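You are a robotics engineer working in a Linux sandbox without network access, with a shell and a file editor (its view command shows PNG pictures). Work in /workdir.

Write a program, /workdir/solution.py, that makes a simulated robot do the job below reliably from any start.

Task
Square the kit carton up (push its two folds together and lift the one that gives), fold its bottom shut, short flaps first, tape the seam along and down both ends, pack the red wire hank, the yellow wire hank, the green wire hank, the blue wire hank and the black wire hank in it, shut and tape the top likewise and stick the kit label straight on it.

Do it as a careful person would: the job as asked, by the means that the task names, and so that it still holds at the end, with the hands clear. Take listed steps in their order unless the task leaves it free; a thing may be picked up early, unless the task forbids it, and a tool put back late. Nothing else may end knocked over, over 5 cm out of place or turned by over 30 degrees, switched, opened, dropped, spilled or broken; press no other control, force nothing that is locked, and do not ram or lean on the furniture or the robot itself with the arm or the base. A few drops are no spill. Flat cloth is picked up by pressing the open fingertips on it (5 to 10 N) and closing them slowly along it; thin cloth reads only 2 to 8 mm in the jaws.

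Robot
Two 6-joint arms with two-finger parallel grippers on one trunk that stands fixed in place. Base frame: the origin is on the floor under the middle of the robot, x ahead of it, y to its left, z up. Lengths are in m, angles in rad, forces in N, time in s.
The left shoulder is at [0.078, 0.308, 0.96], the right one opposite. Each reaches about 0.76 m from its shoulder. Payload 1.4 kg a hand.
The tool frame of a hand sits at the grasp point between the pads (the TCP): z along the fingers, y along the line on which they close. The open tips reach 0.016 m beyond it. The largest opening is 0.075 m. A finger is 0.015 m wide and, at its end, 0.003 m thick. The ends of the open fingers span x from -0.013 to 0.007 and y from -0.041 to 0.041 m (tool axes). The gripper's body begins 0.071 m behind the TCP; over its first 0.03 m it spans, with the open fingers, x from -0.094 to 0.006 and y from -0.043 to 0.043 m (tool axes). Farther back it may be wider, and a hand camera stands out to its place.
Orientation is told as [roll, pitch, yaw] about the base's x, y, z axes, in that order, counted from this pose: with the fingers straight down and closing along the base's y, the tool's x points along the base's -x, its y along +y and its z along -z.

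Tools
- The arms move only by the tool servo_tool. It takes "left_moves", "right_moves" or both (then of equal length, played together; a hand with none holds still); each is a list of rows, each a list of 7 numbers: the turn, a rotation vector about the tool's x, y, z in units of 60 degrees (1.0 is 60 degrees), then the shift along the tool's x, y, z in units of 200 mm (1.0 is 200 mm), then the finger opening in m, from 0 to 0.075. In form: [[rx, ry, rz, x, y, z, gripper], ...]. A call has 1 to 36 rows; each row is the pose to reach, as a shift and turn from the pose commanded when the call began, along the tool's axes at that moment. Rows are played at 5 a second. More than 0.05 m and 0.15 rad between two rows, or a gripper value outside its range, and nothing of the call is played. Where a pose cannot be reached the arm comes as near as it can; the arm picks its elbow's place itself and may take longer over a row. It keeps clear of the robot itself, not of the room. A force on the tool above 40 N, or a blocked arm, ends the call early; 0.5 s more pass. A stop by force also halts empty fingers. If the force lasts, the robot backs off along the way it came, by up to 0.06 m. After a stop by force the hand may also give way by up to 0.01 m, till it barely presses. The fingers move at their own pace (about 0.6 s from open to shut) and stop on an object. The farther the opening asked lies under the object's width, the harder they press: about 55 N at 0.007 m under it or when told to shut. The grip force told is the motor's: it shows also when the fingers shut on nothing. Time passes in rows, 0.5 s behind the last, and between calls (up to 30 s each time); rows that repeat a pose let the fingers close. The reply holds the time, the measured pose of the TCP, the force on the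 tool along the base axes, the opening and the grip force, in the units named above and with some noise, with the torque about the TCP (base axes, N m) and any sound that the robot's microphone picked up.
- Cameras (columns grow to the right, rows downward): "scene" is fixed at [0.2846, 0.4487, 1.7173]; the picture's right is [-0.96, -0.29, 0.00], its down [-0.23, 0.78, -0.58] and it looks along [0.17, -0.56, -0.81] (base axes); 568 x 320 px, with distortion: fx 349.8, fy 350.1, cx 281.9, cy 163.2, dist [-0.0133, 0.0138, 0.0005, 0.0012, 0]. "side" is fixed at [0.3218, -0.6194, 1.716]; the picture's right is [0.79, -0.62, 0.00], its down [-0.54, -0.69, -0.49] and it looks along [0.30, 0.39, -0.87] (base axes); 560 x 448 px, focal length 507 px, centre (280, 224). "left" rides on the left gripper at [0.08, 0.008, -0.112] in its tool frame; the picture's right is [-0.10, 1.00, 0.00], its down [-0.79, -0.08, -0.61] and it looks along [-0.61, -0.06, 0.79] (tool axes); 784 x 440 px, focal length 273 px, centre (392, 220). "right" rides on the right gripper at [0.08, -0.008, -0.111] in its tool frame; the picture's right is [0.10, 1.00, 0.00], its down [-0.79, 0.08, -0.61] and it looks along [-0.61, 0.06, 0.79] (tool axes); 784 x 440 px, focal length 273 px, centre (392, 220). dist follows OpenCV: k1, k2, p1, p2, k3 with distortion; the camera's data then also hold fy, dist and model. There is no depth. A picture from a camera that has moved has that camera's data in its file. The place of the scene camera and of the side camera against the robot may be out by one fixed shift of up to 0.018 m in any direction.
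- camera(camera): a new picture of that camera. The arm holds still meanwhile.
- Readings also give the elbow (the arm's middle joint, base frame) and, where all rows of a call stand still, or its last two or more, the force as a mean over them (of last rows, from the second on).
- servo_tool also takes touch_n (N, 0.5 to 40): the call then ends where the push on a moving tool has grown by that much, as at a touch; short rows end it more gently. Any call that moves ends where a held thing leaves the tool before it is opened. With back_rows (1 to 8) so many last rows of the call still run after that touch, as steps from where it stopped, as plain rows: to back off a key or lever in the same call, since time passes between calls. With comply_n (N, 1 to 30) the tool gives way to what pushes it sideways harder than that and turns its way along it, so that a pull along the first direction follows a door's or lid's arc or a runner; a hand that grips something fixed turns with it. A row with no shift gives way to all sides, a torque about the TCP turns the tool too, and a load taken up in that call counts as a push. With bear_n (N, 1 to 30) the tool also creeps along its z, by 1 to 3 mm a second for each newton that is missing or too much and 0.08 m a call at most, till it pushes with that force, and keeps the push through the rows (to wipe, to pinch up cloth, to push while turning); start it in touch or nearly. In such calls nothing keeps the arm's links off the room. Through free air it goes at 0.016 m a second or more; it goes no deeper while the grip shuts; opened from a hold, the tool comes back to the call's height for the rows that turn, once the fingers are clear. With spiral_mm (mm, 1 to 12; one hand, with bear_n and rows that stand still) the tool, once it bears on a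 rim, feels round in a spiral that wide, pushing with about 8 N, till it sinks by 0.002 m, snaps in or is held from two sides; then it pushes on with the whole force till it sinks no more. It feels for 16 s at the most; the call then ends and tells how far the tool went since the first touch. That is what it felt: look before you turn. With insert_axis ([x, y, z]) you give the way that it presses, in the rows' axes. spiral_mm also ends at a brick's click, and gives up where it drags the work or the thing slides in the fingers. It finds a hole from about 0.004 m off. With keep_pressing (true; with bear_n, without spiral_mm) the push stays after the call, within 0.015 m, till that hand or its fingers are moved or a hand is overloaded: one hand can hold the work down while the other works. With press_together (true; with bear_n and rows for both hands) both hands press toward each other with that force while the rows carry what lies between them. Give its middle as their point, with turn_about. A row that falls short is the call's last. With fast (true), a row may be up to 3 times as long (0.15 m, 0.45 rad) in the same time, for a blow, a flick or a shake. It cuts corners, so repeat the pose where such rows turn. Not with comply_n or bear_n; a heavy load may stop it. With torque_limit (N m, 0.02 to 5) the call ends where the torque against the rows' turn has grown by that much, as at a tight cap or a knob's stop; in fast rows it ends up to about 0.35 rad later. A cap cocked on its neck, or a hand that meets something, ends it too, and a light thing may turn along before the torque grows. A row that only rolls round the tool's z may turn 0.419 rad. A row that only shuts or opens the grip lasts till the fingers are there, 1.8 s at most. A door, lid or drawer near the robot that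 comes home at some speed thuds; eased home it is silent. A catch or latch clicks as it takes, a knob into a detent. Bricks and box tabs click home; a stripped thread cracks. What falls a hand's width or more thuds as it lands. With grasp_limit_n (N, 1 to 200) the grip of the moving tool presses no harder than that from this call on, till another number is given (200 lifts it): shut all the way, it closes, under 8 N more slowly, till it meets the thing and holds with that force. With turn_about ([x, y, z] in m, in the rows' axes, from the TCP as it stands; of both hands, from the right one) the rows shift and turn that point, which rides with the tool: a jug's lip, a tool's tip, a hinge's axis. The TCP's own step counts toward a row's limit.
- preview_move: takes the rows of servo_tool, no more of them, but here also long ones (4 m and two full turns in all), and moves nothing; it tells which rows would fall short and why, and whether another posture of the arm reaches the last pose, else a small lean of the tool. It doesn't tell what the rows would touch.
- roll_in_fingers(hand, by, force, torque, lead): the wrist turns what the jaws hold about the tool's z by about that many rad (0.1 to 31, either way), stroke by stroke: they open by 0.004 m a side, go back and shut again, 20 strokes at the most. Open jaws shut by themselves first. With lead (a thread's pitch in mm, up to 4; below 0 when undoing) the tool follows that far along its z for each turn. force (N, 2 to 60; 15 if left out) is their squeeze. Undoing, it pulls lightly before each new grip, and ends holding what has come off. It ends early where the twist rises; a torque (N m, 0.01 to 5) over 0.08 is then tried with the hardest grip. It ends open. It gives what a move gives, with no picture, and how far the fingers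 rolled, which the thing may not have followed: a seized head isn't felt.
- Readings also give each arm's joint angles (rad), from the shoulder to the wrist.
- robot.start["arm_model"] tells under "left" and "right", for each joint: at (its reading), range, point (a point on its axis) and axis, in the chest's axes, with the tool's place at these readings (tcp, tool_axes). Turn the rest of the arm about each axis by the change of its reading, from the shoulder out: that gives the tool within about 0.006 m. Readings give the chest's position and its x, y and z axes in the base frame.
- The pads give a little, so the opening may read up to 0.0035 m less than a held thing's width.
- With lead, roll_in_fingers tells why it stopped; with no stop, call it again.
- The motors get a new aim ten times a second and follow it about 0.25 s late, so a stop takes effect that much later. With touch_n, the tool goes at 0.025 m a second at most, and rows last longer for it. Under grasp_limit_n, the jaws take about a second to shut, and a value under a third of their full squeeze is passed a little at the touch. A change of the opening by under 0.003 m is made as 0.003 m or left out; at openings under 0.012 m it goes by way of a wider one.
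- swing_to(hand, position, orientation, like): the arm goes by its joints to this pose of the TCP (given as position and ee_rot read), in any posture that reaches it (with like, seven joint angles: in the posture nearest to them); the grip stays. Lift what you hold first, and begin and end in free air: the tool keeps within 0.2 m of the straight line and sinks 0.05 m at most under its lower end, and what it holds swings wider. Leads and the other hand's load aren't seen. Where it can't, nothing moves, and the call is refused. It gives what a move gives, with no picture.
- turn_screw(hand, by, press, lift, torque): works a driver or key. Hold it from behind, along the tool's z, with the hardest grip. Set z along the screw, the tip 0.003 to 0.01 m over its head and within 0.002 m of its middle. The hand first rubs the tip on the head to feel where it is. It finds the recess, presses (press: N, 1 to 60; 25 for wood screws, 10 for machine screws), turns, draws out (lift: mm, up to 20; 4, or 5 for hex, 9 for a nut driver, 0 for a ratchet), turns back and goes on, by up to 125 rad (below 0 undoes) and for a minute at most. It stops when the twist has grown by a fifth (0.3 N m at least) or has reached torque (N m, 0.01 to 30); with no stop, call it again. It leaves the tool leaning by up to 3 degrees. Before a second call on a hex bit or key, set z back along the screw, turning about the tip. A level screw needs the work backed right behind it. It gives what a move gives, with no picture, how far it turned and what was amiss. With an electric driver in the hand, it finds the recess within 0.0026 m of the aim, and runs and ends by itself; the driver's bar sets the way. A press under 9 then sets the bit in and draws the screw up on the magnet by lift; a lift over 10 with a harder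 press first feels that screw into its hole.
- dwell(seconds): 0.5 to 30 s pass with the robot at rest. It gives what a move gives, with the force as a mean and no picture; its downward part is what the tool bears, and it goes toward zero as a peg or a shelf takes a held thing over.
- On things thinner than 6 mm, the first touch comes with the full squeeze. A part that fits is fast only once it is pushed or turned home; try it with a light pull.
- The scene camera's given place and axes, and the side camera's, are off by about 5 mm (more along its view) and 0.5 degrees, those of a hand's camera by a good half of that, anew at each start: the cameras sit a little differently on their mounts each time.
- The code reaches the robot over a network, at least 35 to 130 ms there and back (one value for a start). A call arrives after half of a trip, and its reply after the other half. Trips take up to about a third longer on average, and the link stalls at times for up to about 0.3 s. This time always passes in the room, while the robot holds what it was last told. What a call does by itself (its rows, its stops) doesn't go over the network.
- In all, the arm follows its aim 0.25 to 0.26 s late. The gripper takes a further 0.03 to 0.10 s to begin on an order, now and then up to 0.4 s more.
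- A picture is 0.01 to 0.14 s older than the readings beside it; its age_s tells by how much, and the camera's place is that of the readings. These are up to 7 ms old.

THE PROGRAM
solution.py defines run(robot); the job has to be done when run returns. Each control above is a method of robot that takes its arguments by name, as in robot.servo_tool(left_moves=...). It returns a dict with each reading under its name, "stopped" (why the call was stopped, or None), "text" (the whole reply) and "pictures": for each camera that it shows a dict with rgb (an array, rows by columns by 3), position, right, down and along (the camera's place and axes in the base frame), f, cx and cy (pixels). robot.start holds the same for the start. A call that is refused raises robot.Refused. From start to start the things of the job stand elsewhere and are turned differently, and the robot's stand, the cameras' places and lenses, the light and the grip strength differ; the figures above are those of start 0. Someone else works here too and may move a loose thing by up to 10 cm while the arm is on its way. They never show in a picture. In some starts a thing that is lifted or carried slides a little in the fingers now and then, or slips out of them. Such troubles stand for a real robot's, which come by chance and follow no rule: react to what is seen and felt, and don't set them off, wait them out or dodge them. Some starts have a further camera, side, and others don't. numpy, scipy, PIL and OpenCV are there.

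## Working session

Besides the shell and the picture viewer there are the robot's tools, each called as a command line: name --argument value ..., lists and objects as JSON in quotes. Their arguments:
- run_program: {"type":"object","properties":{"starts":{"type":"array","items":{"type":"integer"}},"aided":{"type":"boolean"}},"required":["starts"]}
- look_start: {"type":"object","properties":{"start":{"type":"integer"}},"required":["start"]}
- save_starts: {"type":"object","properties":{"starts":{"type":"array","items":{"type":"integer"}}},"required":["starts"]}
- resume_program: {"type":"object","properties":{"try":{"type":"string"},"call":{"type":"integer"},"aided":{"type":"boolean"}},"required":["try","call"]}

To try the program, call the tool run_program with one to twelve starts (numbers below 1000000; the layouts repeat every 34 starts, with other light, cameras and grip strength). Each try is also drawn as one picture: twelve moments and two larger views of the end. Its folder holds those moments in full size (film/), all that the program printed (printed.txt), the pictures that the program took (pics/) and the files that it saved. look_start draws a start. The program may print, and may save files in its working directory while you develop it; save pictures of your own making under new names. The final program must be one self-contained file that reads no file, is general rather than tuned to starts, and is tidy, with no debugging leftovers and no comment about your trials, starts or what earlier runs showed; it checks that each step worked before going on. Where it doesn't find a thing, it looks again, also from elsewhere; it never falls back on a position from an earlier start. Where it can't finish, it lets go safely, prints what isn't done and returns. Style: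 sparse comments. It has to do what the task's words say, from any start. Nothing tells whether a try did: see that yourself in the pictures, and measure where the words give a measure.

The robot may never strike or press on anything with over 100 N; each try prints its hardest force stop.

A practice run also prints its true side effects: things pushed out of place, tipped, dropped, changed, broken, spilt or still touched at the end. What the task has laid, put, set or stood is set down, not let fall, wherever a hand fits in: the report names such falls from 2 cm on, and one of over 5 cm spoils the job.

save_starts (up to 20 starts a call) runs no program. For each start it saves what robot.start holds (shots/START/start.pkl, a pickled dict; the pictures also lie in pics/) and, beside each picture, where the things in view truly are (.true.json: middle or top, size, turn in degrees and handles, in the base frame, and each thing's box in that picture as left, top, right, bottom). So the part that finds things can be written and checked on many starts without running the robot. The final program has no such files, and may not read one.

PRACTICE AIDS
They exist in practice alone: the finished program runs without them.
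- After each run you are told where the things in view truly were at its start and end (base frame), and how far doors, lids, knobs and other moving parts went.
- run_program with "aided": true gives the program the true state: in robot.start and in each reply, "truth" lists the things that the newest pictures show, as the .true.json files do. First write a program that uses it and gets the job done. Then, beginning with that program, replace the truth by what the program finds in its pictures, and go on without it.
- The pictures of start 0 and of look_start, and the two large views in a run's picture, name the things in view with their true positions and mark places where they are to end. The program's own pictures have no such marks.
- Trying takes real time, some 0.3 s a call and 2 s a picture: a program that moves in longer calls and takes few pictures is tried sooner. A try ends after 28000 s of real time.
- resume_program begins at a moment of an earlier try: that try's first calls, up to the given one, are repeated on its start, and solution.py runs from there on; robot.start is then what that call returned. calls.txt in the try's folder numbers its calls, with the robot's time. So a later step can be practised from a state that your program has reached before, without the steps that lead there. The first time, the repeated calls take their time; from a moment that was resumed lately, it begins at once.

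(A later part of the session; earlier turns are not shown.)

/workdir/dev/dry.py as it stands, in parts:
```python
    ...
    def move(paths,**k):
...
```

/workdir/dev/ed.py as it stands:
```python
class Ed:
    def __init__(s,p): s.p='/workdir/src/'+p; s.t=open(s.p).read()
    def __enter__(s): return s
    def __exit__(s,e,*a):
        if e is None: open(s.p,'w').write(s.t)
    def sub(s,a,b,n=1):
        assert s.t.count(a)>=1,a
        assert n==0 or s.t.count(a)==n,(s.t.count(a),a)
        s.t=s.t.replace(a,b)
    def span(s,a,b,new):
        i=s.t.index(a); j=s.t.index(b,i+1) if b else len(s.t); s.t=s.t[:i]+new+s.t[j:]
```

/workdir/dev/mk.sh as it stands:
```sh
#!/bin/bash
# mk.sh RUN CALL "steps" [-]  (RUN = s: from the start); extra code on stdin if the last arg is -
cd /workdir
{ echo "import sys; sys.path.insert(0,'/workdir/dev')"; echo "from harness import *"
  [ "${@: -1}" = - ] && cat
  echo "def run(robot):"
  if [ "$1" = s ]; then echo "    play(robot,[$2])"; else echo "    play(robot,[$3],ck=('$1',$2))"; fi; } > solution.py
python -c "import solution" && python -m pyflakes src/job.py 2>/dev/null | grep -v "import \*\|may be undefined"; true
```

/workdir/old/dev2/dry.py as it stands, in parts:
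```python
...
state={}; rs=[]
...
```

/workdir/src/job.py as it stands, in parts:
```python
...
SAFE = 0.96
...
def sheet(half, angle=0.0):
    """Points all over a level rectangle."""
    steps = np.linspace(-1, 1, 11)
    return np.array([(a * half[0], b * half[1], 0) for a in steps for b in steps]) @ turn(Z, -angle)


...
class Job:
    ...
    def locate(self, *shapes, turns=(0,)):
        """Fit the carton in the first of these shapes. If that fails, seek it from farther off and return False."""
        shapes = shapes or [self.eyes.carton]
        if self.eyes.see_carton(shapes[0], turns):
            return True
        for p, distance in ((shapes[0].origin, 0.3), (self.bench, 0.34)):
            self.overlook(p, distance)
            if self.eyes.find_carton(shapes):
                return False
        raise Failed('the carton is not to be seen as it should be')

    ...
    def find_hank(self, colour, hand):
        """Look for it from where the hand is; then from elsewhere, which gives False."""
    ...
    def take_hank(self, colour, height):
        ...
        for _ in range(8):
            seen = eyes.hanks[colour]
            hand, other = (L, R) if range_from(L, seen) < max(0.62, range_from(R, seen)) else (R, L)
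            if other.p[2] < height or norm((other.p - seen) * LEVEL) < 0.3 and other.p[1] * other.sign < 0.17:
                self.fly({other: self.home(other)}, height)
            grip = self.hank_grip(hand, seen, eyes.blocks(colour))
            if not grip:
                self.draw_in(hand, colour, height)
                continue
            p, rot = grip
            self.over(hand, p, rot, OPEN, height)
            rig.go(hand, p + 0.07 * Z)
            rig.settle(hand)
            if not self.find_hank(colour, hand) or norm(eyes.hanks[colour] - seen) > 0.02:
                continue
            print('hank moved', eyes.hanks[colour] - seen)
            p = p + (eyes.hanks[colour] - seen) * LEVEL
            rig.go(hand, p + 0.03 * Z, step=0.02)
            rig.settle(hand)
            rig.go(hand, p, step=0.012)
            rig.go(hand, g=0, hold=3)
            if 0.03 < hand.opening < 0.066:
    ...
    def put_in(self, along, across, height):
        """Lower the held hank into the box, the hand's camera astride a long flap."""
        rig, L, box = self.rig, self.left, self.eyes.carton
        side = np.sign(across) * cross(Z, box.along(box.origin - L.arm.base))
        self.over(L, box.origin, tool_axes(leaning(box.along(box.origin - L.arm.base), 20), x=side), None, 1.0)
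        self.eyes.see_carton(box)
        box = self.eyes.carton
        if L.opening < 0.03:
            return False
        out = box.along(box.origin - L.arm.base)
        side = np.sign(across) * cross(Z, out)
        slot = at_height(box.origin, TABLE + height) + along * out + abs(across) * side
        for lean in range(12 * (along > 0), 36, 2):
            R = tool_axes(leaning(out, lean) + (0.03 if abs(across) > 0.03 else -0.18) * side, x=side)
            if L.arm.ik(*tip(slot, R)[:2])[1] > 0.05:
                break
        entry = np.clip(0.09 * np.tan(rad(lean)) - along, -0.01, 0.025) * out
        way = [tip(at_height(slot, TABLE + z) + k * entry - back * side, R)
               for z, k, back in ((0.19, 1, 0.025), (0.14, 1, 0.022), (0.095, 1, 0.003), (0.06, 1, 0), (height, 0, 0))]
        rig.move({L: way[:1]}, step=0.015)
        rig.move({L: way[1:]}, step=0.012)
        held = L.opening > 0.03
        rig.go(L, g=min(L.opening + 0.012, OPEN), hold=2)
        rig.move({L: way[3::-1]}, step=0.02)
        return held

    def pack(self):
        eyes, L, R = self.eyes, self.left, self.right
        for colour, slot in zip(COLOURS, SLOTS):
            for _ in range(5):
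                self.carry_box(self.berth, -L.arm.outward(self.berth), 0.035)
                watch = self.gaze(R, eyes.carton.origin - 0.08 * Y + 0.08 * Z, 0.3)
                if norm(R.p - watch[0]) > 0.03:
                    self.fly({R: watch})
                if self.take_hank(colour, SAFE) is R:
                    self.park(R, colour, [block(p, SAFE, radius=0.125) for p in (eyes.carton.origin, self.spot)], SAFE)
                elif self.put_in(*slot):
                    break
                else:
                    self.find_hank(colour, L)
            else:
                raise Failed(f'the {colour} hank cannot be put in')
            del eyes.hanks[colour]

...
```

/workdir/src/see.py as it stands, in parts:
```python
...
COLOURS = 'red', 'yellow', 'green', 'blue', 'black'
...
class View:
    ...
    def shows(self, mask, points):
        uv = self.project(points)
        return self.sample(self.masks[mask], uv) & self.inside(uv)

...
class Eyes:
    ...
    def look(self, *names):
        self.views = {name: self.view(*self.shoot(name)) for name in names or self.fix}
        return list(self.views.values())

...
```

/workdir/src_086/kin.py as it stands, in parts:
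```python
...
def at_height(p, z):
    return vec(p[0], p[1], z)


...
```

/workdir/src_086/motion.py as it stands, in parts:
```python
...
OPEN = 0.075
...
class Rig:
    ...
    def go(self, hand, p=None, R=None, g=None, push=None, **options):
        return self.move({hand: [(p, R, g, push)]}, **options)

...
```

```bash
cd /workdir/dev && python - <<'EOF'
from ed import Ed
with Ed('job.py') as e:
    e.sub('''        held = L.opening > 0.03
        rig.go(L, g=min(L.opening + 0.012, OPEN), hold=2)
        rig.move({L: way[3::-1]}, step=0.02)
        return held
''','''        rig.go(L, g=min(L.opening + 0.012, OPEN), hold=2)
        rig.move({L: way[3::-1]}, step=0.02)

    def shows_in_box(self, colour):
        L, box = self.left, self.eyes.carton
        self.rig.go(L, at_height(L.p, max(L.p[2], SAFE)), g=OPEN)
        floor = box.origin + sheet((0.08, 0.052), box.state[2]) + 0.03 * Z
        view = self.eyes.look('left')[0]
        print('in box', colour, [int(view.shows(c, floor).sum()) for c in COLOURS])
        return L.was_holding
''')
    e.sub('''            return False
        out = box.along''','''            L.was_holding = False
            return
        L.was_holding = True
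        out = box.along''')
    e.sub('''                elif self.put_in(*slot):
                    break
                else:
                    self.find_hank(colour, L)
''','''                    continue
                self.put_in(*slot)
                if self.shows_in_box(colour):
                    break
                self.find_hank(colour, L)
''')
EOF
python dry.py 0 2>&1 | tail -3; cd ..; dev/mk.sh s "*ALL"
```

```text
    view = self.eyes.look('left')[0]
           ~~~~~~~~~~~~~~~~~~~~~~^^^
IndexError: list index out of range
```

run_program --starts '[44,46,54,55,60,56,35,43,49,59,64,66]' --aided true

```text
start 44: the program ran to its end; ended at 29 s after 18 calls; force stops 0; side effects: none; picture: runs/089_start44/film.png
truly, at the start (base frame, m): kit carton middle [0.334, -0.246, 0.742], turned -5.0 degrees; wire hank middle [0.324, -0.028, 0.753], turned 53.0 degrees; kit carton inside top [0.331, -0.286, 0.813], turned -5.0 degrees; wire hank middle [0.289, 0.094, 0.753], turned 92.0 degrees; wire hank middle [0.431, 0.225, 0.753], turned 66.0 degrees; wire hank middle [0.425, -0.06, 0.753], turned -174.0 degrees; wire hank middle [0.523, 0.05, 0.753], turned -174.0 degrees; kit label middle [0.508, -0.068, 0.815], turned -99.0 degrees; kit carton left wall middle [0.304, -0.244, 0.748], turned to 2.0 degrees (shut 90.0, open 0.0); kit carton left bottom flap middle [0.298, -0.321, 0.748], turned to 0.0 degrees (shut 90.0, open 0.0); kit carton left top flap middle [0.31, -0.167, 0.748], turned to 0.0 degrees (shut 90.0, open 0.0); kit carton front bottom flap middle [0.327, -0.328, 0.742], turned to 0.0 degrees (shut 90.0, open 0.0); kit carton front top flap middle [0.341, -0.165, 0.742], turned to 0.0 degrees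 (shut 90.0, open 0.0); tote middle [0.418, 0.597, 0.782], turned -90.0 degrees; kit carton back wall middle [0.473, -0.258, 0.751], turned to 178.0 degrees (shut 90.0, open 0.0); kit carton back bottom flap middle [0.467, -0.339, 0.751], turned to 0.0 degrees (shut 90.0, open 0.0)
truly, at the end (base frame, m): kit carton middle [0.334, -0.246, 0.742], turned -5.0 degrees; wire hank middle [0.324, -0.028, 0.753], turned 53.0 degrees; kit carton inside top [0.331, -0.286, 0.813], turned -5.0 degrees; wire hank middle [0.289, 0.094, 0.753], turned 92.0 degrees; wire hank middle [0.431, 0.225, 0.753], turned 66.0 degrees; wire hank middle [0.425, -0.06, 0.753], turned -174.0 degrees; wire hank middle [0.523, 0.05, 0.753], turned -174.0 degrees; kit label middle [0.508, -0.068, 0.815], turned -99.0 degrees; kit carton left bottom flap middle [0.298, -0.321, 0.748], turned to 0.0 degrees (shut 90.0, open 0.0); kit carton left wall middle [0.304, -0.244, 0.748], turned to 2.0 degrees (shut 90.0, open 0.0); kit carton front bottom flap middle [0.327, -0.328, 0.742], turned to 0.0 degrees (shut 90.0, open 0.0); kit carton left top flap middle [0.31, -0.167, 0.748], turned to 0.0 degrees (shut 90.0, open 0.0); kit carton front top flap middle [0.341, -0.165, 0.742], turned to 0.0 degrees (shut 90.0, open 0.0); kit carton back bottom flap middle [0.467, -0.339, 0.751], turned to 0.0 degrees (shut 90.0, open 0.0); kit carton back wall middle [0.473, -0.258, 0.751], turned to 178.0 degrees (shut 90.0, open 0.0); kit carton back top flap middle [0.48, -0.177, 0.751], turned to 0.0 degrees (shut 90.0, open 0.0)
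truly, parts that move: kit carton left wall turns from 90 (shut) to 0 (open) degrees: 2 at the start, 2 to 2 on the way, 2 at the end; kit carton left bottom flap turns from 90 (shut) to 0 (open) degrees: 0 at the start, 0 to 0 on the way, 0 at the end; kit carton left top flap turns from 90 (shut) to 0 (open) degrees: 0 at the start, 0 to 0 on the way, 0 at the end; kit carton front bottom flap turns from 90 (shut) to 0 (open) degrees: 0 at the start, 0 to 0 on the way, 0 at the end; kit carton front top flap turns from 90 (shut) to 0 (open) degrees: 0 at the start, 0 to 0 on the way, 0 at the end; kit carton back wall turns from 90 (shut) to 0 (open) degrees: 178 at the start, 178 to 178 on the way, 178 at the end; kit carton back bottom flap turns from 90 (shut) to 0 (open) degrees: 0 at the start, 0 to 0 on the way, 0 at the end; kit carton back top flap turns from 90 (shut) to 0 (open) degrees: 0 at the start, 0 to 0 on the way, 0 at the end
FAILED AttributeError("'Carton' object has no attribute 'support'")

start 46: the program ran to its end; ended at 27 s after 18 calls; force stops 0; side effects: none; picture: runs/089_start46/film.png
truly, at the start (base frame, m): kit carton middle [0.433, -0.204, 0.742], turned -101.0 degrees; wire hank middle [0.367, 0.141, 0.753], turned -102.0 degrees; kit carton inside top [0.394, -0.196, 0.813], turned -101.0 degrees; wire hank middle [0.243, 0.016, 0.753], turned 161.0 degrees; wire hank middle [0.245, 0.323, 0.753], turned -8.0 degrees; wire hank middle [0.393, -0.02, 0.753], turned -71.0 degrees; wire hank middle [0.26, 0.162, 0.753], turned -22.0 degrees; kit label middle [0.52, 0.205, 0.815], turned -124.0 degrees; kit carton left bottom flap middle [0.362, -0.16, 0.748], turned to 0.0 degrees (shut 90.0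, open 0.0); kit carton front bottom flap middle [0.353, -0.189, 0.742], turned to 0.0 degrees (shut 90.0, open 0.0); kit carton left wall middle [0.438, -0.174, 0.748], turned to 2.0 degrees (shut 90.0, open 0.0); kit carton back bottom flap middle [0.327, -0.326, 0.751], turned to 0.0 degrees (shut 90.0, open 0.0); kit carton left top flap middle [0.514, -0.188, 0.748], turned to 0.0 degrees (shut 90.0, open 0.0); kit carton front top flap middle [0.512, -0.219, 0.742], turned to 0.0 degrees (shut 90.0, open 0.0); kit carton back wall middle [0.407, -0.341, 0.751], turned to 178.0 degrees (shut 90.0, open 0.0); kit carton right bottom flap middle [0.325, -0.356, 0.744], turned to -0.0 degrees (shut 90.0, open 0.0)
truly, at the end (base frame, m): kit carton middle [0.433, -0.204, 0.742], turned -101.0 degrees; wire hank middle [0.367, 0.141, 0.753], turned -102.0 degrees; kit carton inside top [0.394, -0.196, 0.813], turned -101.0 degrees; wire hank middle [0.243, 0.016, 0.753], turned 161.0 degrees; wire hank middle [0.245, 0.323, 0.753], turned -8.0 degrees; wire hank middle [0.393, -0.02, 0.753], turned -71.0 degrees; wire hank middle [0.26, 0.162, 0.753], turned -22.0 degrees; kit label middle [0.52, 0.205, 0.815], turned -124.0 degrees; kit carton back bottom flap middle [0.327, -0.326, 0.751], turned to 0.0 degrees (shut 90.0, open 0.0); kit carton right bottom flap middle [0.325, -0.356, 0.744], turned to -0.0 degrees (shut 90.0, open 0.0); kit carton back wall middle [0.407, -0.341, 0.751], turned to 178.0 degrees (shut 90.0, open 0.0); kit carton right wall middle [0.401, -0.371, 0.744], turned to 2.0 degrees (shut 90.0, open 0.0); kit carton front bottom flap middle [0.353, -0.189, 0.742], turned to 0.0 degrees (shut 90.0, open 0.0); kit carton left bottom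 flap middle [0.362, -0.16, 0.748], turned to 0.0 degrees (shut 90.0, open 0.0); kit carton left wall middle [0.438, -0.174, 0.748], turned to 2.0 degrees (shut 90.0, open 0.0); kit carton back top flap middle [0.487, -0.356, 0.751], turned to 0.0 degrees (shut 90.0, open 0.0)
truly, parts that move: kit carton left bottom flap turns from 90 (shut) to 0 (open) degrees: 0 at the start, 0 to 0 on the way, 0 at the end; kit carton front bottom flap turns from 90 (shut) to 0 (open) degrees: 0 at the start, 0 to 0 on the way, 0 at the end; kit carton left wall turns from 90 (shut) to 0 (open) degrees: 2 at the start, 2 to 2 on the way, 2 at the end; kit carton back bottom flap turns from 90 (shut) to 0 (open) degrees: 0 at the start, 0 to 0 on the way, 0 at the end; kit carton left top flap turns from 90 (shut) to 0 (open) degrees: 0 at the start, 0 to 0 on the way, 0 at the end; kit carton front top flap turns from 90 (shut) to 0 (open) degrees: 0 at the start, 0 to 0 on the way, 0 at the end; kit carton back wall turns from 90 (shut) to 0 (open) degrees: 178 at the start, 178 to 178 on the way, 178 at the end; kit carton right bottom flap turns from 90 (shut) to 0 (open) degrees: -0 at the start, -0 to -0 on the way, -0 at the end
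FAILED AttributeError("'Carton' object has no attribute 'support'")

start 54: the program ran to its end; ended at 28 s after 18 calls; force stops 0; side effects: none; picture: runs/089_start54/film.png
truly, at the start (base frame, m): kit carton middle [0.497, -0.132, 0.742], turned -83.0 degrees; wire hank middle [0.654, -0.028, 0.753], turned -131.0 degrees; kit carton inside top [0.458, -0.137, 0.813], turned -83.0 degrees; wire hank middle [0.385, 0.316, 0.753], turned -86.0 degrees; wire hank middle [0.45, 0.219, 0.753], turned 1.0 degrees; wire hank middle [0.305, -0.012, 0.753], turned -104.0 degrees; wire hank middle [0.444, 0.095, 0.753], turned 32.0 degrees; kit label middle [0.598, 0.134, 0.815], turned -96.0 degrees; kit carton left bottom flap middle [0.416, -0.112, 0.748], turned to 0.0 degrees (shut 90.0, open 0.0); kit carton front bottom flap middle [0.416, -0.142, 0.742], turned to 0.0 degrees (shut 90.0, open 0.0); kit carton left wall middle [0.493, -0.102, 0.748], turned to 2.0 degrees (shut 90.0, open 0.0); kit carton back bottom flap middle [0.434, -0.281, 0.751], turned to 0.0 degrees (shut 90.0, open 0.0); kit carton back wall middle [0.515, -0.27, 0.751], turned to 178.0 degrees (shut 90.0, open 0.0); kit carton left top flap middle [0.57, -0.092, 0.748], turned to 0.0 degrees (shut 90.0, open 0.0); kit carton front top flap middle [0.578, -0.121, 0.742], turned to 0.0 degrees (shut 90.0, open 0.0); kit carton back top flap middle [0.595, -0.26, 0.751], turned to 0.0 degrees (shut 90.0, open 0.0)
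truly, at the end (base frame, m): kit carton middle [0.497, -0.132, 0.742], turned -83.0 degrees; wire hank middle [0.654, -0.028, 0.753], turned -131.0 degrees; kit carton inside top [0.458, -0.137, 0.813], turned -83.0 degrees; wire hank middle [0.385, 0.316, 0.753], turned -86.0 degrees; wire hank middle [0.45, 0.219, 0.753], turned 1.0 degrees; wire hank middle [0.305, -0.012, 0.753], turned -104.0 degrees; wire hank middle [0.444, 0.095, 0.753], turned 32.0 degrees; kit label middle [0.598, 0.134, 0.815], turned -96.0 degrees; kit carton back bottom flap middle [0.434, -0.281, 0.751], turned to 0.0 degrees (shut 90.0, open 0.0); kit carton front bottom flap middle [0.416, -0.142, 0.742], turned to 0.0 degrees (shut 90.0, open 0.0); kit carton back wall middle [0.515, -0.27, 0.751], turned to 178.0 degrees (shut 90.0, open 0.0); kit carton left bottom flap middle [0.416, -0.112, 0.748], turned to 0.0 degrees (shut 90.0, open 0.0); red tape gun middle [0.459, -0.526, 0.769], turned 7.0 degrees; kit carton left wall middle [0.493, -0.102, 0.748], turned to 2.0 degrees (shut 90.0, open 0.0); kit carton back top flap middle [0.595, -0.26, 0.751], turned to 0.0 degrees (shut 90.0, open 0.0); kit carton front top flap middle [0.578, -0.121, 0.742], turned to 0.0 degrees (shut 90.0, open 0.0)
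truly, parts that move: kit carton left bottom flap turns from 90 (shut) to 0 (open) degrees: 0 at the start, 0 to 0 on the way, 0 at the end; kit carton front bottom flap turns from 90 (shut) to 0 (open) degrees: 0 at the start, 0 to 0 on the way, 0 at the end; kit carton left wall turns from 90 (shut) to 0 (open) degrees: 2 at the start, 2 to 2 on the way, 2 at the end; kit carton back bottom flap turns from 90 (shut) to 0 (open) degrees: 0 at the start, 0 to 0 on the way, 0 at the end; kit carton back wall turns from 90 (shut) to 0 (open) degrees: 178 at the start, 178 to 178 on the way, 178 at the end; kit carton left top flap turns from 90 (shut) to 0 (open) degrees: 0 at the start, 0 to 0 on the way, 0 at the end; kit carton front top flap turns from 90 (shut) to 0 (open) degrees: 0 at the start, 0 to 0 on the way, 0 at the end; kit carton back top flap turns from 90 (shut) to 0 (open) degrees: 0 at the start, 0 to 0 on the way, 0 at the end
FAILED AttributeError("'Carton' object has no attribute 'support'")

start 55: the program ran to its end; ended at 28 s after 18 calls; force stops 0; side effects: none; picture: runs/089_start55/film.png
truly, at the start (base frame, m): kit carton middle [0.354, -0.106, 0.742], turned -87.0 degrees; wire hank middle [0.318, 0.046, 0.753], turned 94.0 degrees; kit carton inside top [0.314, -0.107, 0.813], turned -87.0 degrees; wire hank middle [0.358, 0.347, 0.753], turned -122.0 degrees; wire hank middle [0.463, 0.288, 0.753], turned 72.0 degrees; wire hank middle [0.494, 0.128, 0.753], turned -35.0 degrees; wire hank middle [0.372, 0.215, 0.753], turned 45.0 degrees; kit label middle [0.588, 0.215, 0.815], turned -107.0 degrees; kit carton left bottom flap middle [0.275, -0.079, 0.748], turned to 0.0 degrees (shut 90.0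, open 0.0); kit carton front bottom flap middle [0.273, -0.109, 0.742], turned to 0.0 degrees (shut 90.0, open 0.0); kit carton left wall middle [0.353, -0.075, 0.748], turned to 2.0 degrees (shut 90.0, open 0.0); kit carton left top flap middle [0.43, -0.072, 0.748], turned to 0.0 degrees (shut 90.0, open 0.0); kit carton front top flap middle [0.435, -0.102, 0.742], turned to 0.0 degrees (shut 90.0, open 0.0); kit carton back bottom flap middle [0.279, -0.249, 0.751], turned to 0.0 degrees (shut 90.0, open 0.0); kit carton back wall middle [0.36, -0.245, 0.751], turned to 178.0 degrees (shut 90.0, open 0.0); kit carton back top flap middle [0.441, -0.242, 0.751], turned to 0.0 degrees (shut 90.0, open 0.0)
truly, at the end (base frame, m): kit carton middle [0.354, -0.106, 0.742], turned -87.0 degrees; wire hank middle [0.318, 0.046, 0.753], turned 94.0 degrees; kit carton inside top [0.314, -0.107, 0.813], turned -87.0 degrees; wire hank middle [0.358, 0.347, 0.753], turned -122.0 degrees; wire hank middle [0.463, 0.288, 0.753], turned 72.0 degrees; wire hank middle [0.494, 0.128, 0.753], turned -35.0 degrees; wire hank middle [0.372, 0.215, 0.753], turned 45.0 degrees; kit label middle [0.588, 0.215, 0.815], turned -107.0 degrees; kit carton back bottom flap middle [0.279, -0.249, 0.751], turned to 0.0 degrees (shut 90.0, open 0.0); kit carton back wall middle [0.36, -0.245, 0.751], turned to 178.0 degrees (shut 90.0, open 0.0); kit carton back top flap middle [0.441, -0.242, 0.751], turned to 0.0 degrees (shut 90.0, open 0.0); kit carton front bottom flap middle [0.273, -0.109, 0.742], turned to 0.0 degrees (shut 90.0, open 0.0); kit carton left bottom flap middle [0.275, -0.079, 0.748], turned to 0.0 degrees (shut 90.0, open 0.0); kit carton left wall middle [0.353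, -0.075, 0.748], turned to 2.0 degrees (shut 90.0, open 0.0); kit carton front top flap middle [0.435, -0.102, 0.742], turned to 0.0 degrees (shut 90.0, open 0.0); kit carton left top flap middle [0.43, -0.072, 0.748], turned to 0.0 degrees (shut 90.0, open 0.0)
truly, parts that move: kit carton left bottom flap turns from 90 (shut) to 0 (open) degrees: 0 at the start, 0 to 0 on the way, 0 at the end; kit carton front bottom flap turns from 90 (shut) to 0 (open) degrees: 0 at the start, 0 to 0 on the way, 0 at the end; kit carton left wall turns from 90 (shut) to 0 (open) degrees: 2 at the start, 2 to 2 on the way, 2 at the end; kit carton left top flap turns from 90 (shut) to 0 (open) degrees: 0 at the start, 0 to 0 on the way, 0 at the end; kit carton front top flap turns from 90 (shut) to 0 (open) degrees: 0 at the start, 0 to 0 on the way, 0 at the end; kit carton back bottom flap turns from 90 (shut) to 0 (open) degrees: 0 at the start, 0 to 0 on the way, 0 at the end; kit carton back wall turns from 90 (shut) to 0 (open) degrees: 178 at the start, 178 to 178 on the way, 178 at the end; kit carton back top flap turns from 90 (shut) to 0 (open) degrees: 0 at the start, 0 to 0 on the way, 0 at the end
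FAILED AttributeError("'Carton' object has no attribute 'support'")

start 60: the program ran to its end; ended at 27 s after 18 calls; force stops 0; side effects: none; picture: runs/089_start60/film.png
truly, at the start (base frame, m): kit carton middle [0.434, -0.233, 0.742], turned -80.0 degrees; wire hank middle [0.322, -0.048, 0.753], turned 76.0 degrees; kit carton inside top [0.395, -0.24, 0.813], turned -80.0 degrees; wire hank middle [0.399, 0.068, 0.753], turned 16.0 degrees; wire hank middle [0.277, 0.229, 0.753], turned 109.0 degrees; wire hank middle [0.429, -0.043, 0.753], turned 3.0 degrees; wire hank middle [0.287, 0.115, 0.753], turned 66.0 degrees; kit label middle [0.518, 0.059, 0.815], turned -100.0 degrees; kit carton left bottom flap middle [0.352, -0.217, 0.748], turned to 0.0 degrees (shut 90.0, open 0.0); kit carton front bottom flap middle [0.354, -0.247, 0.742], turned to 0.0 degrees (shut 90.0, open 0.0); kit carton left wall middle [0.428, -0.203, 0.748], turned to 2.0 degrees (shut 90.0, open 0.0); kit carton back bottom flap middle [0.379, -0.385, 0.751], turned to 0.0 degrees (shut 90.0, open 0.0); kit carton left top flap middle [0.504, -0.189, 0.748], turned to 0.0 degrees (shut 90.0, open 0.0); kit carton front top flap middle [0.513, -0.218, 0.742], turned to 0.0 degrees (shut 90.0, open 0.0); kit carton back wall middle [0.459, -0.37, 0.751], turned to 178.0 degrees (shut 90.0, open 0.0); kit carton right bottom flap middle [0.388, -0.414, 0.744], turned to -0.0 degrees (shut 90.0, open 0.0)
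truly, at the end (base frame, m): kit carton middle [0.434, -0.233, 0.742], turned -80.0 degrees; wire hank middle [0.322, -0.048, 0.753], turned 76.0 degrees; kit carton inside top [0.395, -0.24, 0.813], turned -80.0 degrees; wire hank middle [0.399, 0.068, 0.753], turned 16.0 degrees; wire hank middle [0.277, 0.229, 0.753], turned 109.0 degrees; wire hank middle [0.429, -0.043, 0.753], turned 3.0 degrees; wire hank middle [0.287, 0.115, 0.753], turned 66.0 degrees; kit label middle [0.518, 0.059, 0.815], turned -100.0 degrees; kit carton front bottom flap middle [0.354, -0.247, 0.742], turned to 0.0 degrees (shut 90.0, open 0.0); kit carton left bottom flap middle [0.352, -0.217, 0.748], turned to 0.0 degrees (shut 90.0, open 0.0); kit carton back bottom flap middle [0.379, -0.385, 0.751], turned to 0.0 degrees (shut 90.0, open 0.0); kit carton right bottom flap middle [0.388, -0.414, 0.744], turned to -0.0 degrees (shut 90.0, open 0.0); kit carton left wall middle [0.428, -0.203, 0.748], turned to 2.0 degrees (shut 90.0, open 0.0); kit carton back wall middle [0.459, -0.37, 0.751], turned to 178.0 degrees (shut 90.0, open 0.0); kit carton left top flap middle [0.504, -0.189, 0.748], turned to 0.0 degrees (shut 90.0, open 0.0); kit carton front top flap middle [0.513, -0.218, 0.742], turned to 0.0 degrees (shut 90.0, open 0.0)
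truly, parts that move: kit carton left bottom flap turns from 90 (shut) to 0 (open) degrees: 0 at the start, 0 to 0 on the way, 0 at the end; kit carton front bottom flap turns from 90 (shut) to 0 (open) degrees: 0 at the start, 0 to 0 on the way, 0 at the end; kit carton left wall turns from 90 (shut) to 0 (open) degrees: 2 at the start, 2 to 2 on the way, 2 at the end; kit carton back bottom flap turns from 90 (shut) to 0 (open) degrees: 0 at the start, 0 to 0 on the way, 0 at the end; kit carton left top flap turns from 90 (shut) to 0 (open) degrees: 0 at the start, 0 to 0 on the way, 0 at the end; kit carton front top flap turns from 90 (shut) to 0 (open) degrees: 0 at the start, 0 to 0 on the way, 0 at the end; kit carton back wall turns from 90 (shut) to 0 (open) degrees: 178 at the start, 178 to 178 on the way, 178 at the end; kit carton right bottom flap turns from 90 (shut) to 0 (open) degrees: -0 at the start, -0 to -0 on the way, -0 at the end
FAILED AttributeError("'Carton' object has no attribute 'support'")

start 56: the program ran to its end; ended at 30 s after 18 calls; force stops 0; side effects: none; picture: runs/089_start56/film.png
truly, at the start (base frame, m): kit carton middle [0.55, -0.163, 0.742], turned -120.0 degrees; wire hank middle [0.506, 0.321, 0.753], turned -136.0 degrees; kit carton inside top [0.516, -0.143, 0.813], turned -120.0 degrees; wire hank middle [0.717, -0.042, 0.753], turned -18.0 degrees; wire hank middle [0.426, 0.216, 0.753], turned -47.0 degrees; wire hank middle [0.563, 0.128, 0.753], turned 73.0 degrees; wire hank middle [0.456, 0.11, 0.753], turned -6.0 degrees; kit label middle [0.716, 0.1, 0.815], turned -62.0 degrees; kit carton back bottom flap middle [0.409, -0.243, 0.751], turned to 0.0 degrees (shut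 90.0, open 0.0); kit carton right bottom flap middle [0.397, -0.271, 0.744], turned to -0.0 degrees (shut 90.0, open 0.0); kit carton front bottom flap middle [0.48, -0.122, 0.742], turned to 0.0 degrees (shut 90.0, open 0.0); kit carton left bottom flap middle [0.498, -0.098, 0.748], turned to 0.0 degrees (shut 90.0, open 0.0); kit carton back wall middle [0.479, -0.284, 0.751], turned to 178.0 degrees (shut 90.0, open 0.0); kit carton right wall middle [0.464, -0.31, 0.744], turned to 2.0 degrees (shut 90.0, open 0.0); kit carton left wall middle [0.565, -0.137, 0.748], turned to 2.0 degrees (shut 90.0, open 0.0); tote middle [0.568, 0.697, 0.782], turned -90.0 degrees
truly, at the end (base frame, m): kit carton middle [0.55, -0.163, 0.742], turned -120.0 degrees; wire hank middle [0.506, 0.321, 0.753], turned -136.0 degrees; kit carton inside top [0.516, -0.143, 0.813], turned -120.0 degrees; wire hank middle [0.717, -0.042, 0.753], turned -18.0 degrees; wire hank middle [0.426, 0.216, 0.753], turned -47.0 degrees; wire hank middle [0.563, 0.128, 0.753], turned 73.0 degrees; wire hank middle [0.456, 0.11, 0.753], turned -6.0 degrees; kit label middle [0.716, 0.1, 0.815], turned -62.0 degrees; kit carton right bottom flap middle [0.397, -0.271, 0.744], turned to -0.0 degrees (shut 90.0, open 0.0); kit carton back bottom flap middle [0.409, -0.243, 0.751], turned to 0.0 degrees (shut 90.0, open 0.0); kit carton right wall middle [0.464, -0.31, 0.744], turned to 2.0 degrees (shut 90.0, open 0.0); kit carton back wall middle [0.479, -0.284, 0.751], turned to 178.0 degrees (shut 90.0, open 0.0); kit carton right top flap middle [0.531, -0.349, 0.744], turned to -0.0 degrees (shut 90.0, open 0.0); kit carton back top flap middle [0.549, -0.325, 0.751], turned to 0.0 degrees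 (shut 90.0, open 0.0); kit carton front bottom flap middle [0.48, -0.122, 0.742], turned to 0.0 degrees (shut 90.0, open 0.0); kit carton left bottom flap middle [0.498, -0.098, 0.748], turned to 0.0 degrees (shut 90.0, open 0.0)
truly, parts that move: kit carton back bottom flap turns from 90 (shut) to 0 (open) degrees: 0 at the start, 0 to 0 on the way, 0 at the end; kit carton right bottom flap turns from 90 (shut) to 0 (open) degrees: -0 at the start, -0 to -0 on the way, -0 at the end; kit carton front bottom flap turns from 90 (shut) to 0 (open) degrees: 0 at the start, 0 to 0 on the way, 0 at the end; kit carton left bottom flap turns from 90 (shut) to 0 (open) degrees: 0 at the start, 0 to 0 on the way, 0 at the end; kit carton back wall turns from 90 (shut) to 0 (open) degrees: 178 at the start, 178 to 178 on the way, 178 at the end; kit carton right wall turns from 90 (shut) to 0 (open) degrees: 2 at the start, 2 to 2 on the way, 2 at the end; kit carton left wall turns from 90 (shut) to 0 (open) degrees: 2 at the start, 2 to 2 on the way, 2 at the end; kit carton back top flap turns from 90 (shut) to 0 (open) degrees: 0 at the start, 0 to 0 on the way, 0 at the end
FAILED AttributeError("'Carton' object has no attribute 'support'")

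start 35: the program ran to its end; ended at 27 s after 18 calls; force stops 0; side effects: none; picture: runs/089_start35/film.png
truly, at the start (base frame, m): wire hank middle [0.359, 0.211, 0.753], turned -12.0 degrees; kit carton inside top [0.506, -0.068, 0.813], turned -173.0 degrees; wire hank middle [0.456, 0.174, 0.753], turned 29.0 degrees; wire hank middle [0.366, 0.363, 0.753], turned 41.0 degrees; wire hank middle [0.465, 0.083, 0.753], turned -2.0 degrees; wire hank middle [0.455, 0.261, 0.753], turned 154.0 degrees; kit label middle [0.561, 0.173, 0.815], turned -90.0 degrees; kit carton back bottom flap middle [0.362, -0.044, 0.751], turned to 0.0 degrees (shut 90.0, open 0.0); kit carton back wall middle [0.372, -0.125, 0.751], turned to 178.0 degrees (shut 90.0, open 0.0); kit carton right bottom flap middle [0.332, -0.052, 0.744], turned to -0.0 degrees (shut 90.0, open 0.0); kit carton right top flap middle [0.352, -0.205, 0.744], turned to -0.0 degrees (shut 90.0, open 0.0); kit carton back top flap middle [0.382, -0.205, 0.751], turned to 0.0 degrees (shut 90.0, open 0.0); kit carton front bottom flap middle [0.501, -0.027, 0.742], turned to 0.0 degrees (shut 90.0, open 0.0); kit carton left bottom flap middle [0.531, -0.027, 0.748], turned to 0.0 degrees (shut 90.0, open 0.0); kit carton left wall middle [0.541, -0.103, 0.748], turned to 2.0 degrees (shut 90.0, open 0.0); kit carton front top flap middle [0.521, -0.188, 0.742], turned to 0.0 degrees (shut 90.0, open 0.0)
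truly, at the end (base frame, m): wire hank middle [0.359, 0.211, 0.753], turned -12.0 degrees; kit carton inside top [0.506, -0.068, 0.813], turned -173.0 degrees; wire hank middle [0.456, 0.174, 0.753], turned 29.0 degrees; wire hank middle [0.366, 0.363, 0.753], turned 41.0 degrees; wire hank middle [0.465, 0.083, 0.753], turned -2.0 degrees; wire hank middle [0.455, 0.261, 0.753], turned 154.0 degrees; kit label middle [0.561, 0.173, 0.815], turned -90.0 degrees; kit carton right top flap middle [0.352, -0.205, 0.744], turned to -0.0 degrees (shut 90.0, open 0.0); kit carton back top flap middle [0.382, -0.205, 0.751], turned to 0.0 degrees (shut 90.0, open 0.0); kit carton right wall middle [0.342, -0.129, 0.744], turned to 2.0 degrees (shut 90.0, open 0.0); kit carton back wall middle [0.372, -0.125, 0.751], turned to 178.0 degrees (shut 90.0, open 0.0); red tape gun middle [0.462, -0.473, 0.769], turned 10.0 degrees; kit carton front top flap middle [0.521, -0.188, 0.742], turned to 0.0 degrees (shut 90.0, open 0.0); kit carton right bottom flap middle [0.332, -0.052, 0.744], turned to -0.0 degrees (shut 90.0, open 0.0); kit carton back bottom flap middle [0.362, -0.044, 0.751], turned to 0.0 degrees (shut 90.0, open 0.0); kit carton left top flap middle [0.55, -0.18, 0.748], turned to 0.0 degrees (shut 90.0, open 0.0)
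truly, parts that move: kit carton back bottom flap turns from 90 (shut) to 0 (open) degrees: 0 at the start, 0 to 0 on the way, 0 at the end; kit carton back wall turns from 90 (shut) to 0 (open) degrees: 178 at the start, 178 to 178 on the way, 178 at the end; kit carton right bottom flap turns from 90 (shut) to 0 (open) degrees: -0 at the start, -0 to -0 on the way, -0 at the end; kit carton right top flap turns from 90 (shut) to 0 (open) degrees: -0 at the start, -0 to -0 on the way, -0 at the end; kit carton back top flap turns from 90 (shut) to 0 (open) degrees: 0 at the start, 0 to 0 on the way, 0 at the end; kit carton front bottom flap turns from 90 (shut) to 0 (open) degrees: 0 at the start, 0 to 0 on the way, 0 at the end; kit carton left bottom flap turns from 90 (shut) to 0 (open) degrees: 0 at the start, 0 to 0 on the way, 0 at the end; kit carton left wall turns from 90 (shut) to 0 (open) degrees: 2 at the start, 2 to 2 on the way, 2 at the end
FAILED AttributeError("'Carton' object has no attribute 'support'")

start 43: the program ran to its end; ended at 29 s after 18 calls; force stops 0; side effects: none; picture: runs/089_start43/film.png
truly, at the start (base frame, m): kit carton middle [0.485, -0.114, 0.742], turned -86.0 degrees; wire hank middle [0.388, 0.039, 0.753], turned 70.0 degrees; kit carton inside top [0.446, -0.117, 0.813], turned -86.0 degrees; wire hank middle [0.381, 0.135, 0.753], turned -161.0 degrees; wire hank middle [0.443, 0.31, 0.753], turned -176.0 degrees; wire hank middle [0.486, 0.184, 0.753], turned -25.0 degrees; wire hank middle [0.549, 0.293, 0.753], turned 98.0 degrees; kit label middle [0.596, 0.096, 0.815], turned -114.0 degrees; kit carton left bottom flap middle [0.406, -0.089, 0.748], turned to 0.0 degrees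 (shut 90.0, open 0.0); kit carton front bottom flap middle [0.404, -0.119, 0.742], turned to 0.0 degrees (shut 90.0, open 0.0); kit carton left wall middle [0.483, -0.084, 0.748], turned to 2.0 degrees (shut 90.0, open 0.0); kit carton back bottom flap middle [0.413, -0.259, 0.751], turned to 0.0 degrees (shut 90.0, open 0.0); kit carton right bottom flap middle [0.419, -0.289, 0.744], turned to -0.0 degrees (shut 90.0, open 0.0); kit carton back wall middle [0.494, -0.254, 0.751], turned to 178.0 degrees (shut 90.0, open 0.0); kit carton left top flap middle [0.561, -0.079, 0.748], turned to 0.0 degrees (shut 90.0, open 0.0); tote middle [0.518, 0.697, 0.782], turned -90.0 degrees
truly, at the end (base frame, m): kit carton middle [0.485, -0.114, 0.742], turned -86.0 degrees; wire hank middle [0.388, 0.039, 0.753], turned 70.0 degrees; kit carton inside top [0.446, -0.117, 0.813], turned -86.0 degrees; wire hank middle [0.381, 0.135, 0.753], turned -161.0 degrees; wire hank middle [0.443, 0.31, 0.753], turned -176.0 degrees; wire hank middle [0.486, 0.184, 0.753], turned -25.0 degrees; wire hank middle [0.549, 0.293, 0.753], turned 98.0 degrees; kit label middle [0.596, 0.096, 0.815], turned -114.0 degrees; kit carton back bottom flap middle [0.413, -0.259, 0.751], turned to 0.0 degrees (shut 90.0, open 0.0); kit carton right bottom flap middle [0.419, -0.289, 0.744], turned to -0.0 degrees (shut 90.0, open 0.0); kit carton back wall middle [0.494, -0.254, 0.751], turned to 178.0 degrees (shut 90.0, open 0.0); kit carton front bottom flap middle [0.404, -0.119, 0.742], turned to 0.0 degrees (shut 90.0, open 0.0); red tape gun middle [0.489, -0.438, 0.769], turned 13.0 degrees; kit carton left bottom flap middle [0.406, -0.089, 0.748], turned to 0.0 degrees (shut 90.0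, open 0.0); kit carton back top flap middle [0.575, -0.249, 0.751], turned to 0.0 degrees (shut 90.0, open 0.0); kit carton right top flap middle [0.573, -0.279, 0.744], turned to -0.0 degrees (shut 90.0, open 0.0)
truly, parts that move: kit carton left bottom flap turns from 90 (shut) to 0 (open) degrees: 0 at the start, 0 to 0 on the way, 0 at the end; kit carton front bottom flap turns from 90 (shut) to 0 (open) degrees: 0 at the start, 0 to 0 on the way, 0 at the end; kit carton left wall turns from 90 (shut) to 0 (open) degrees: 2 at the start, 2 to 2 on the way, 2 at the end; kit carton back bottom flap turns from 90 (shut) to 0 (open) degrees: 0 at the start, 0 to 0 on the way, 0 at the end; kit carton right bottom flap turns from 90 (shut) to 0 (open) degrees: -0 at the start, -0 to -0 on the way, -0 at the end; kit carton back wall turns from 90 (shut) to 0 (open) degrees: 178 at the start, 178 to 178 on the way, 178 at the end; kit carton left top flap turns from 90 (shut) to 0 (open) degrees: 0 at the start, 0 to 0 on the way, 0 at the end; kit carton front top flap turns from 90 (shut) to 0 (open) degrees: 0 at the start, 0 to 0 on the way, 0 at the end
FAILED AttributeError("'Carton' object has no attribute 'support'")

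start 49: the program ran to its end; ended at 26 s after 18 calls; force stops 0; side effects: none; picture: runs/089_start49/film.png
truly, at the start (base frame, m): kit carton middle [0.398, -0.177, 0.742], turned -90.0 degrees; wire hank middle [0.257, -0.043, 0.753], turned -42.0 degrees; kit carton inside top [0.358, -0.177, 0.813], turned -90.0 degrees; wire hank middle [0.288, 0.06, 0.753], turned -4.0 degrees; wire hank middle [0.39, 0.21, 0.753], turned -103.0 degrees; wire hank middle [0.47, -0.038, 0.753], turned -103.0 degrees; wire hank middle [0.404, 0.08, 0.753], turned 93.0 degrees; kit label middle [0.511, 0.073, 0.815], turned -90.0 degrees; kit carton left bottom flap middle [0.321, -0.147, 0.748], turned to 0.0 degrees (shut 90.0, open 0.0); kit carton front bottom flap middle [0.317, -0.177, 0.742], turned to 0.0 degrees (shut 90.0, open 0.0); kit carton left wall middle [0.398, -0.147, 0.748], turned to 2.0 degrees (shut 90.0, open 0.0); kit carton back bottom flap middle [0.317, -0.317, 0.751], turned to 0.0 degrees (shut 90.0, open 0.0); kit carton left top flap middle [0.475, -0.147, 0.748], turned to 0.0 degrees (shut 90.0, open 0.0); kit carton front top flap middle [0.479, -0.177, 0.742], turned to 0.0 degrees (shut 90.0, open 0.0); kit carton back wall middle [0.398, -0.317, 0.751], turned to 178.0 degrees (shut 90.0, open 0.0); label feeder middle [0.549, 0.073, 0.777], turned -90.0 degrees
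truly, at the end (base frame, m): kit carton middle [0.398, -0.177, 0.742], turned -90.0 degrees; wire hank middle [0.257, -0.043, 0.753], turned -42.0 degrees; kit carton inside top [0.358, -0.177, 0.813], turned -90.0 degrees; wire hank middle [0.288, 0.06, 0.753], turned -4.0 degrees; wire hank middle [0.39, 0.21, 0.753], turned -103.0 degrees; wire hank middle [0.47, -0.038, 0.753], turned -103.0 degrees; wire hank middle [0.404, 0.08, 0.753], turned 93.0 degrees; kit label middle [0.511, 0.073, 0.815], turned -90.0 degrees; kit carton back bottom flap middle [0.317, -0.317, 0.751], turned to 0.0 degrees (shut 90.0, open 0.0); kit carton right bottom flap middle [0.321, -0.347, 0.744], turned to -0.0 degrees (shut 90.0, open 0.0); kit carton back wall middle [0.398, -0.317, 0.751], turned to 178.0 degrees (shut 90.0, open 0.0); kit carton right wall middle [0.398, -0.347, 0.744], turned to 2.0 degrees (shut 90.0, open 0.0); kit carton front bottom flap middle [0.317, -0.177, 0.742], turned to 0.0 degrees (shut 90.0, open 0.0); kit carton left bottom flap middle [0.321, -0.147, 0.748], turned to 0.0 degrees (shut 90.0, open 0.0); kit carton back top flap middle [0.479, -0.317, 0.751], turned to 0.0 degrees (shut 90.0, open 0.0); kit carton left wall middle [0.398, -0.147, 0.748], turned to 2.0 degrees (shut 90.0, open 0.0)
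truly, parts that move: kit carton left bottom flap turns from 90 (shut) to 0 (open) degrees: 0 at the start, 0 to 0 on the way, 0 at the end; kit carton front bottom flap turns from 90 (shut) to 0 (open) degrees: 0 at the start, 0 to 0 on the way, 0 at the end; kit carton left wall turns from 90 (shut) to 0 (open) degrees: 2 at the start, 2 to 2 on the way, 2 at the end; kit carton back bottom flap turns from 90 (shut) to 0 (open) degrees: 0 at the start, 0 to 0 on the way, 0 at the end; kit carton left top flap turns from 90 (shut) to 0 (open) degrees: 0 at the start, 0 to 0 on the way, 0 at the end; kit carton front top flap turns from 90 (shut) to 0 (open) degrees: 0 at the start, 0 to 0 on the way, 0 at the end; kit carton back wall turns from 90 (shut) to 0 (open) degrees: 178 at the start, 178 to 178 on the way, 178 at the end; kit carton back top flap turns from 90 (shut) to 0 (open) degrees: 0 at the start, 0 to 0 on the way, 0 at the end
FAILED AttributeError("'Carton' object has no attribute 'support'")

start 59: the program ran to its end; ended at 29 s after 18 calls; force stops 0; side effects: none; picture: runs/089_start59/film.png
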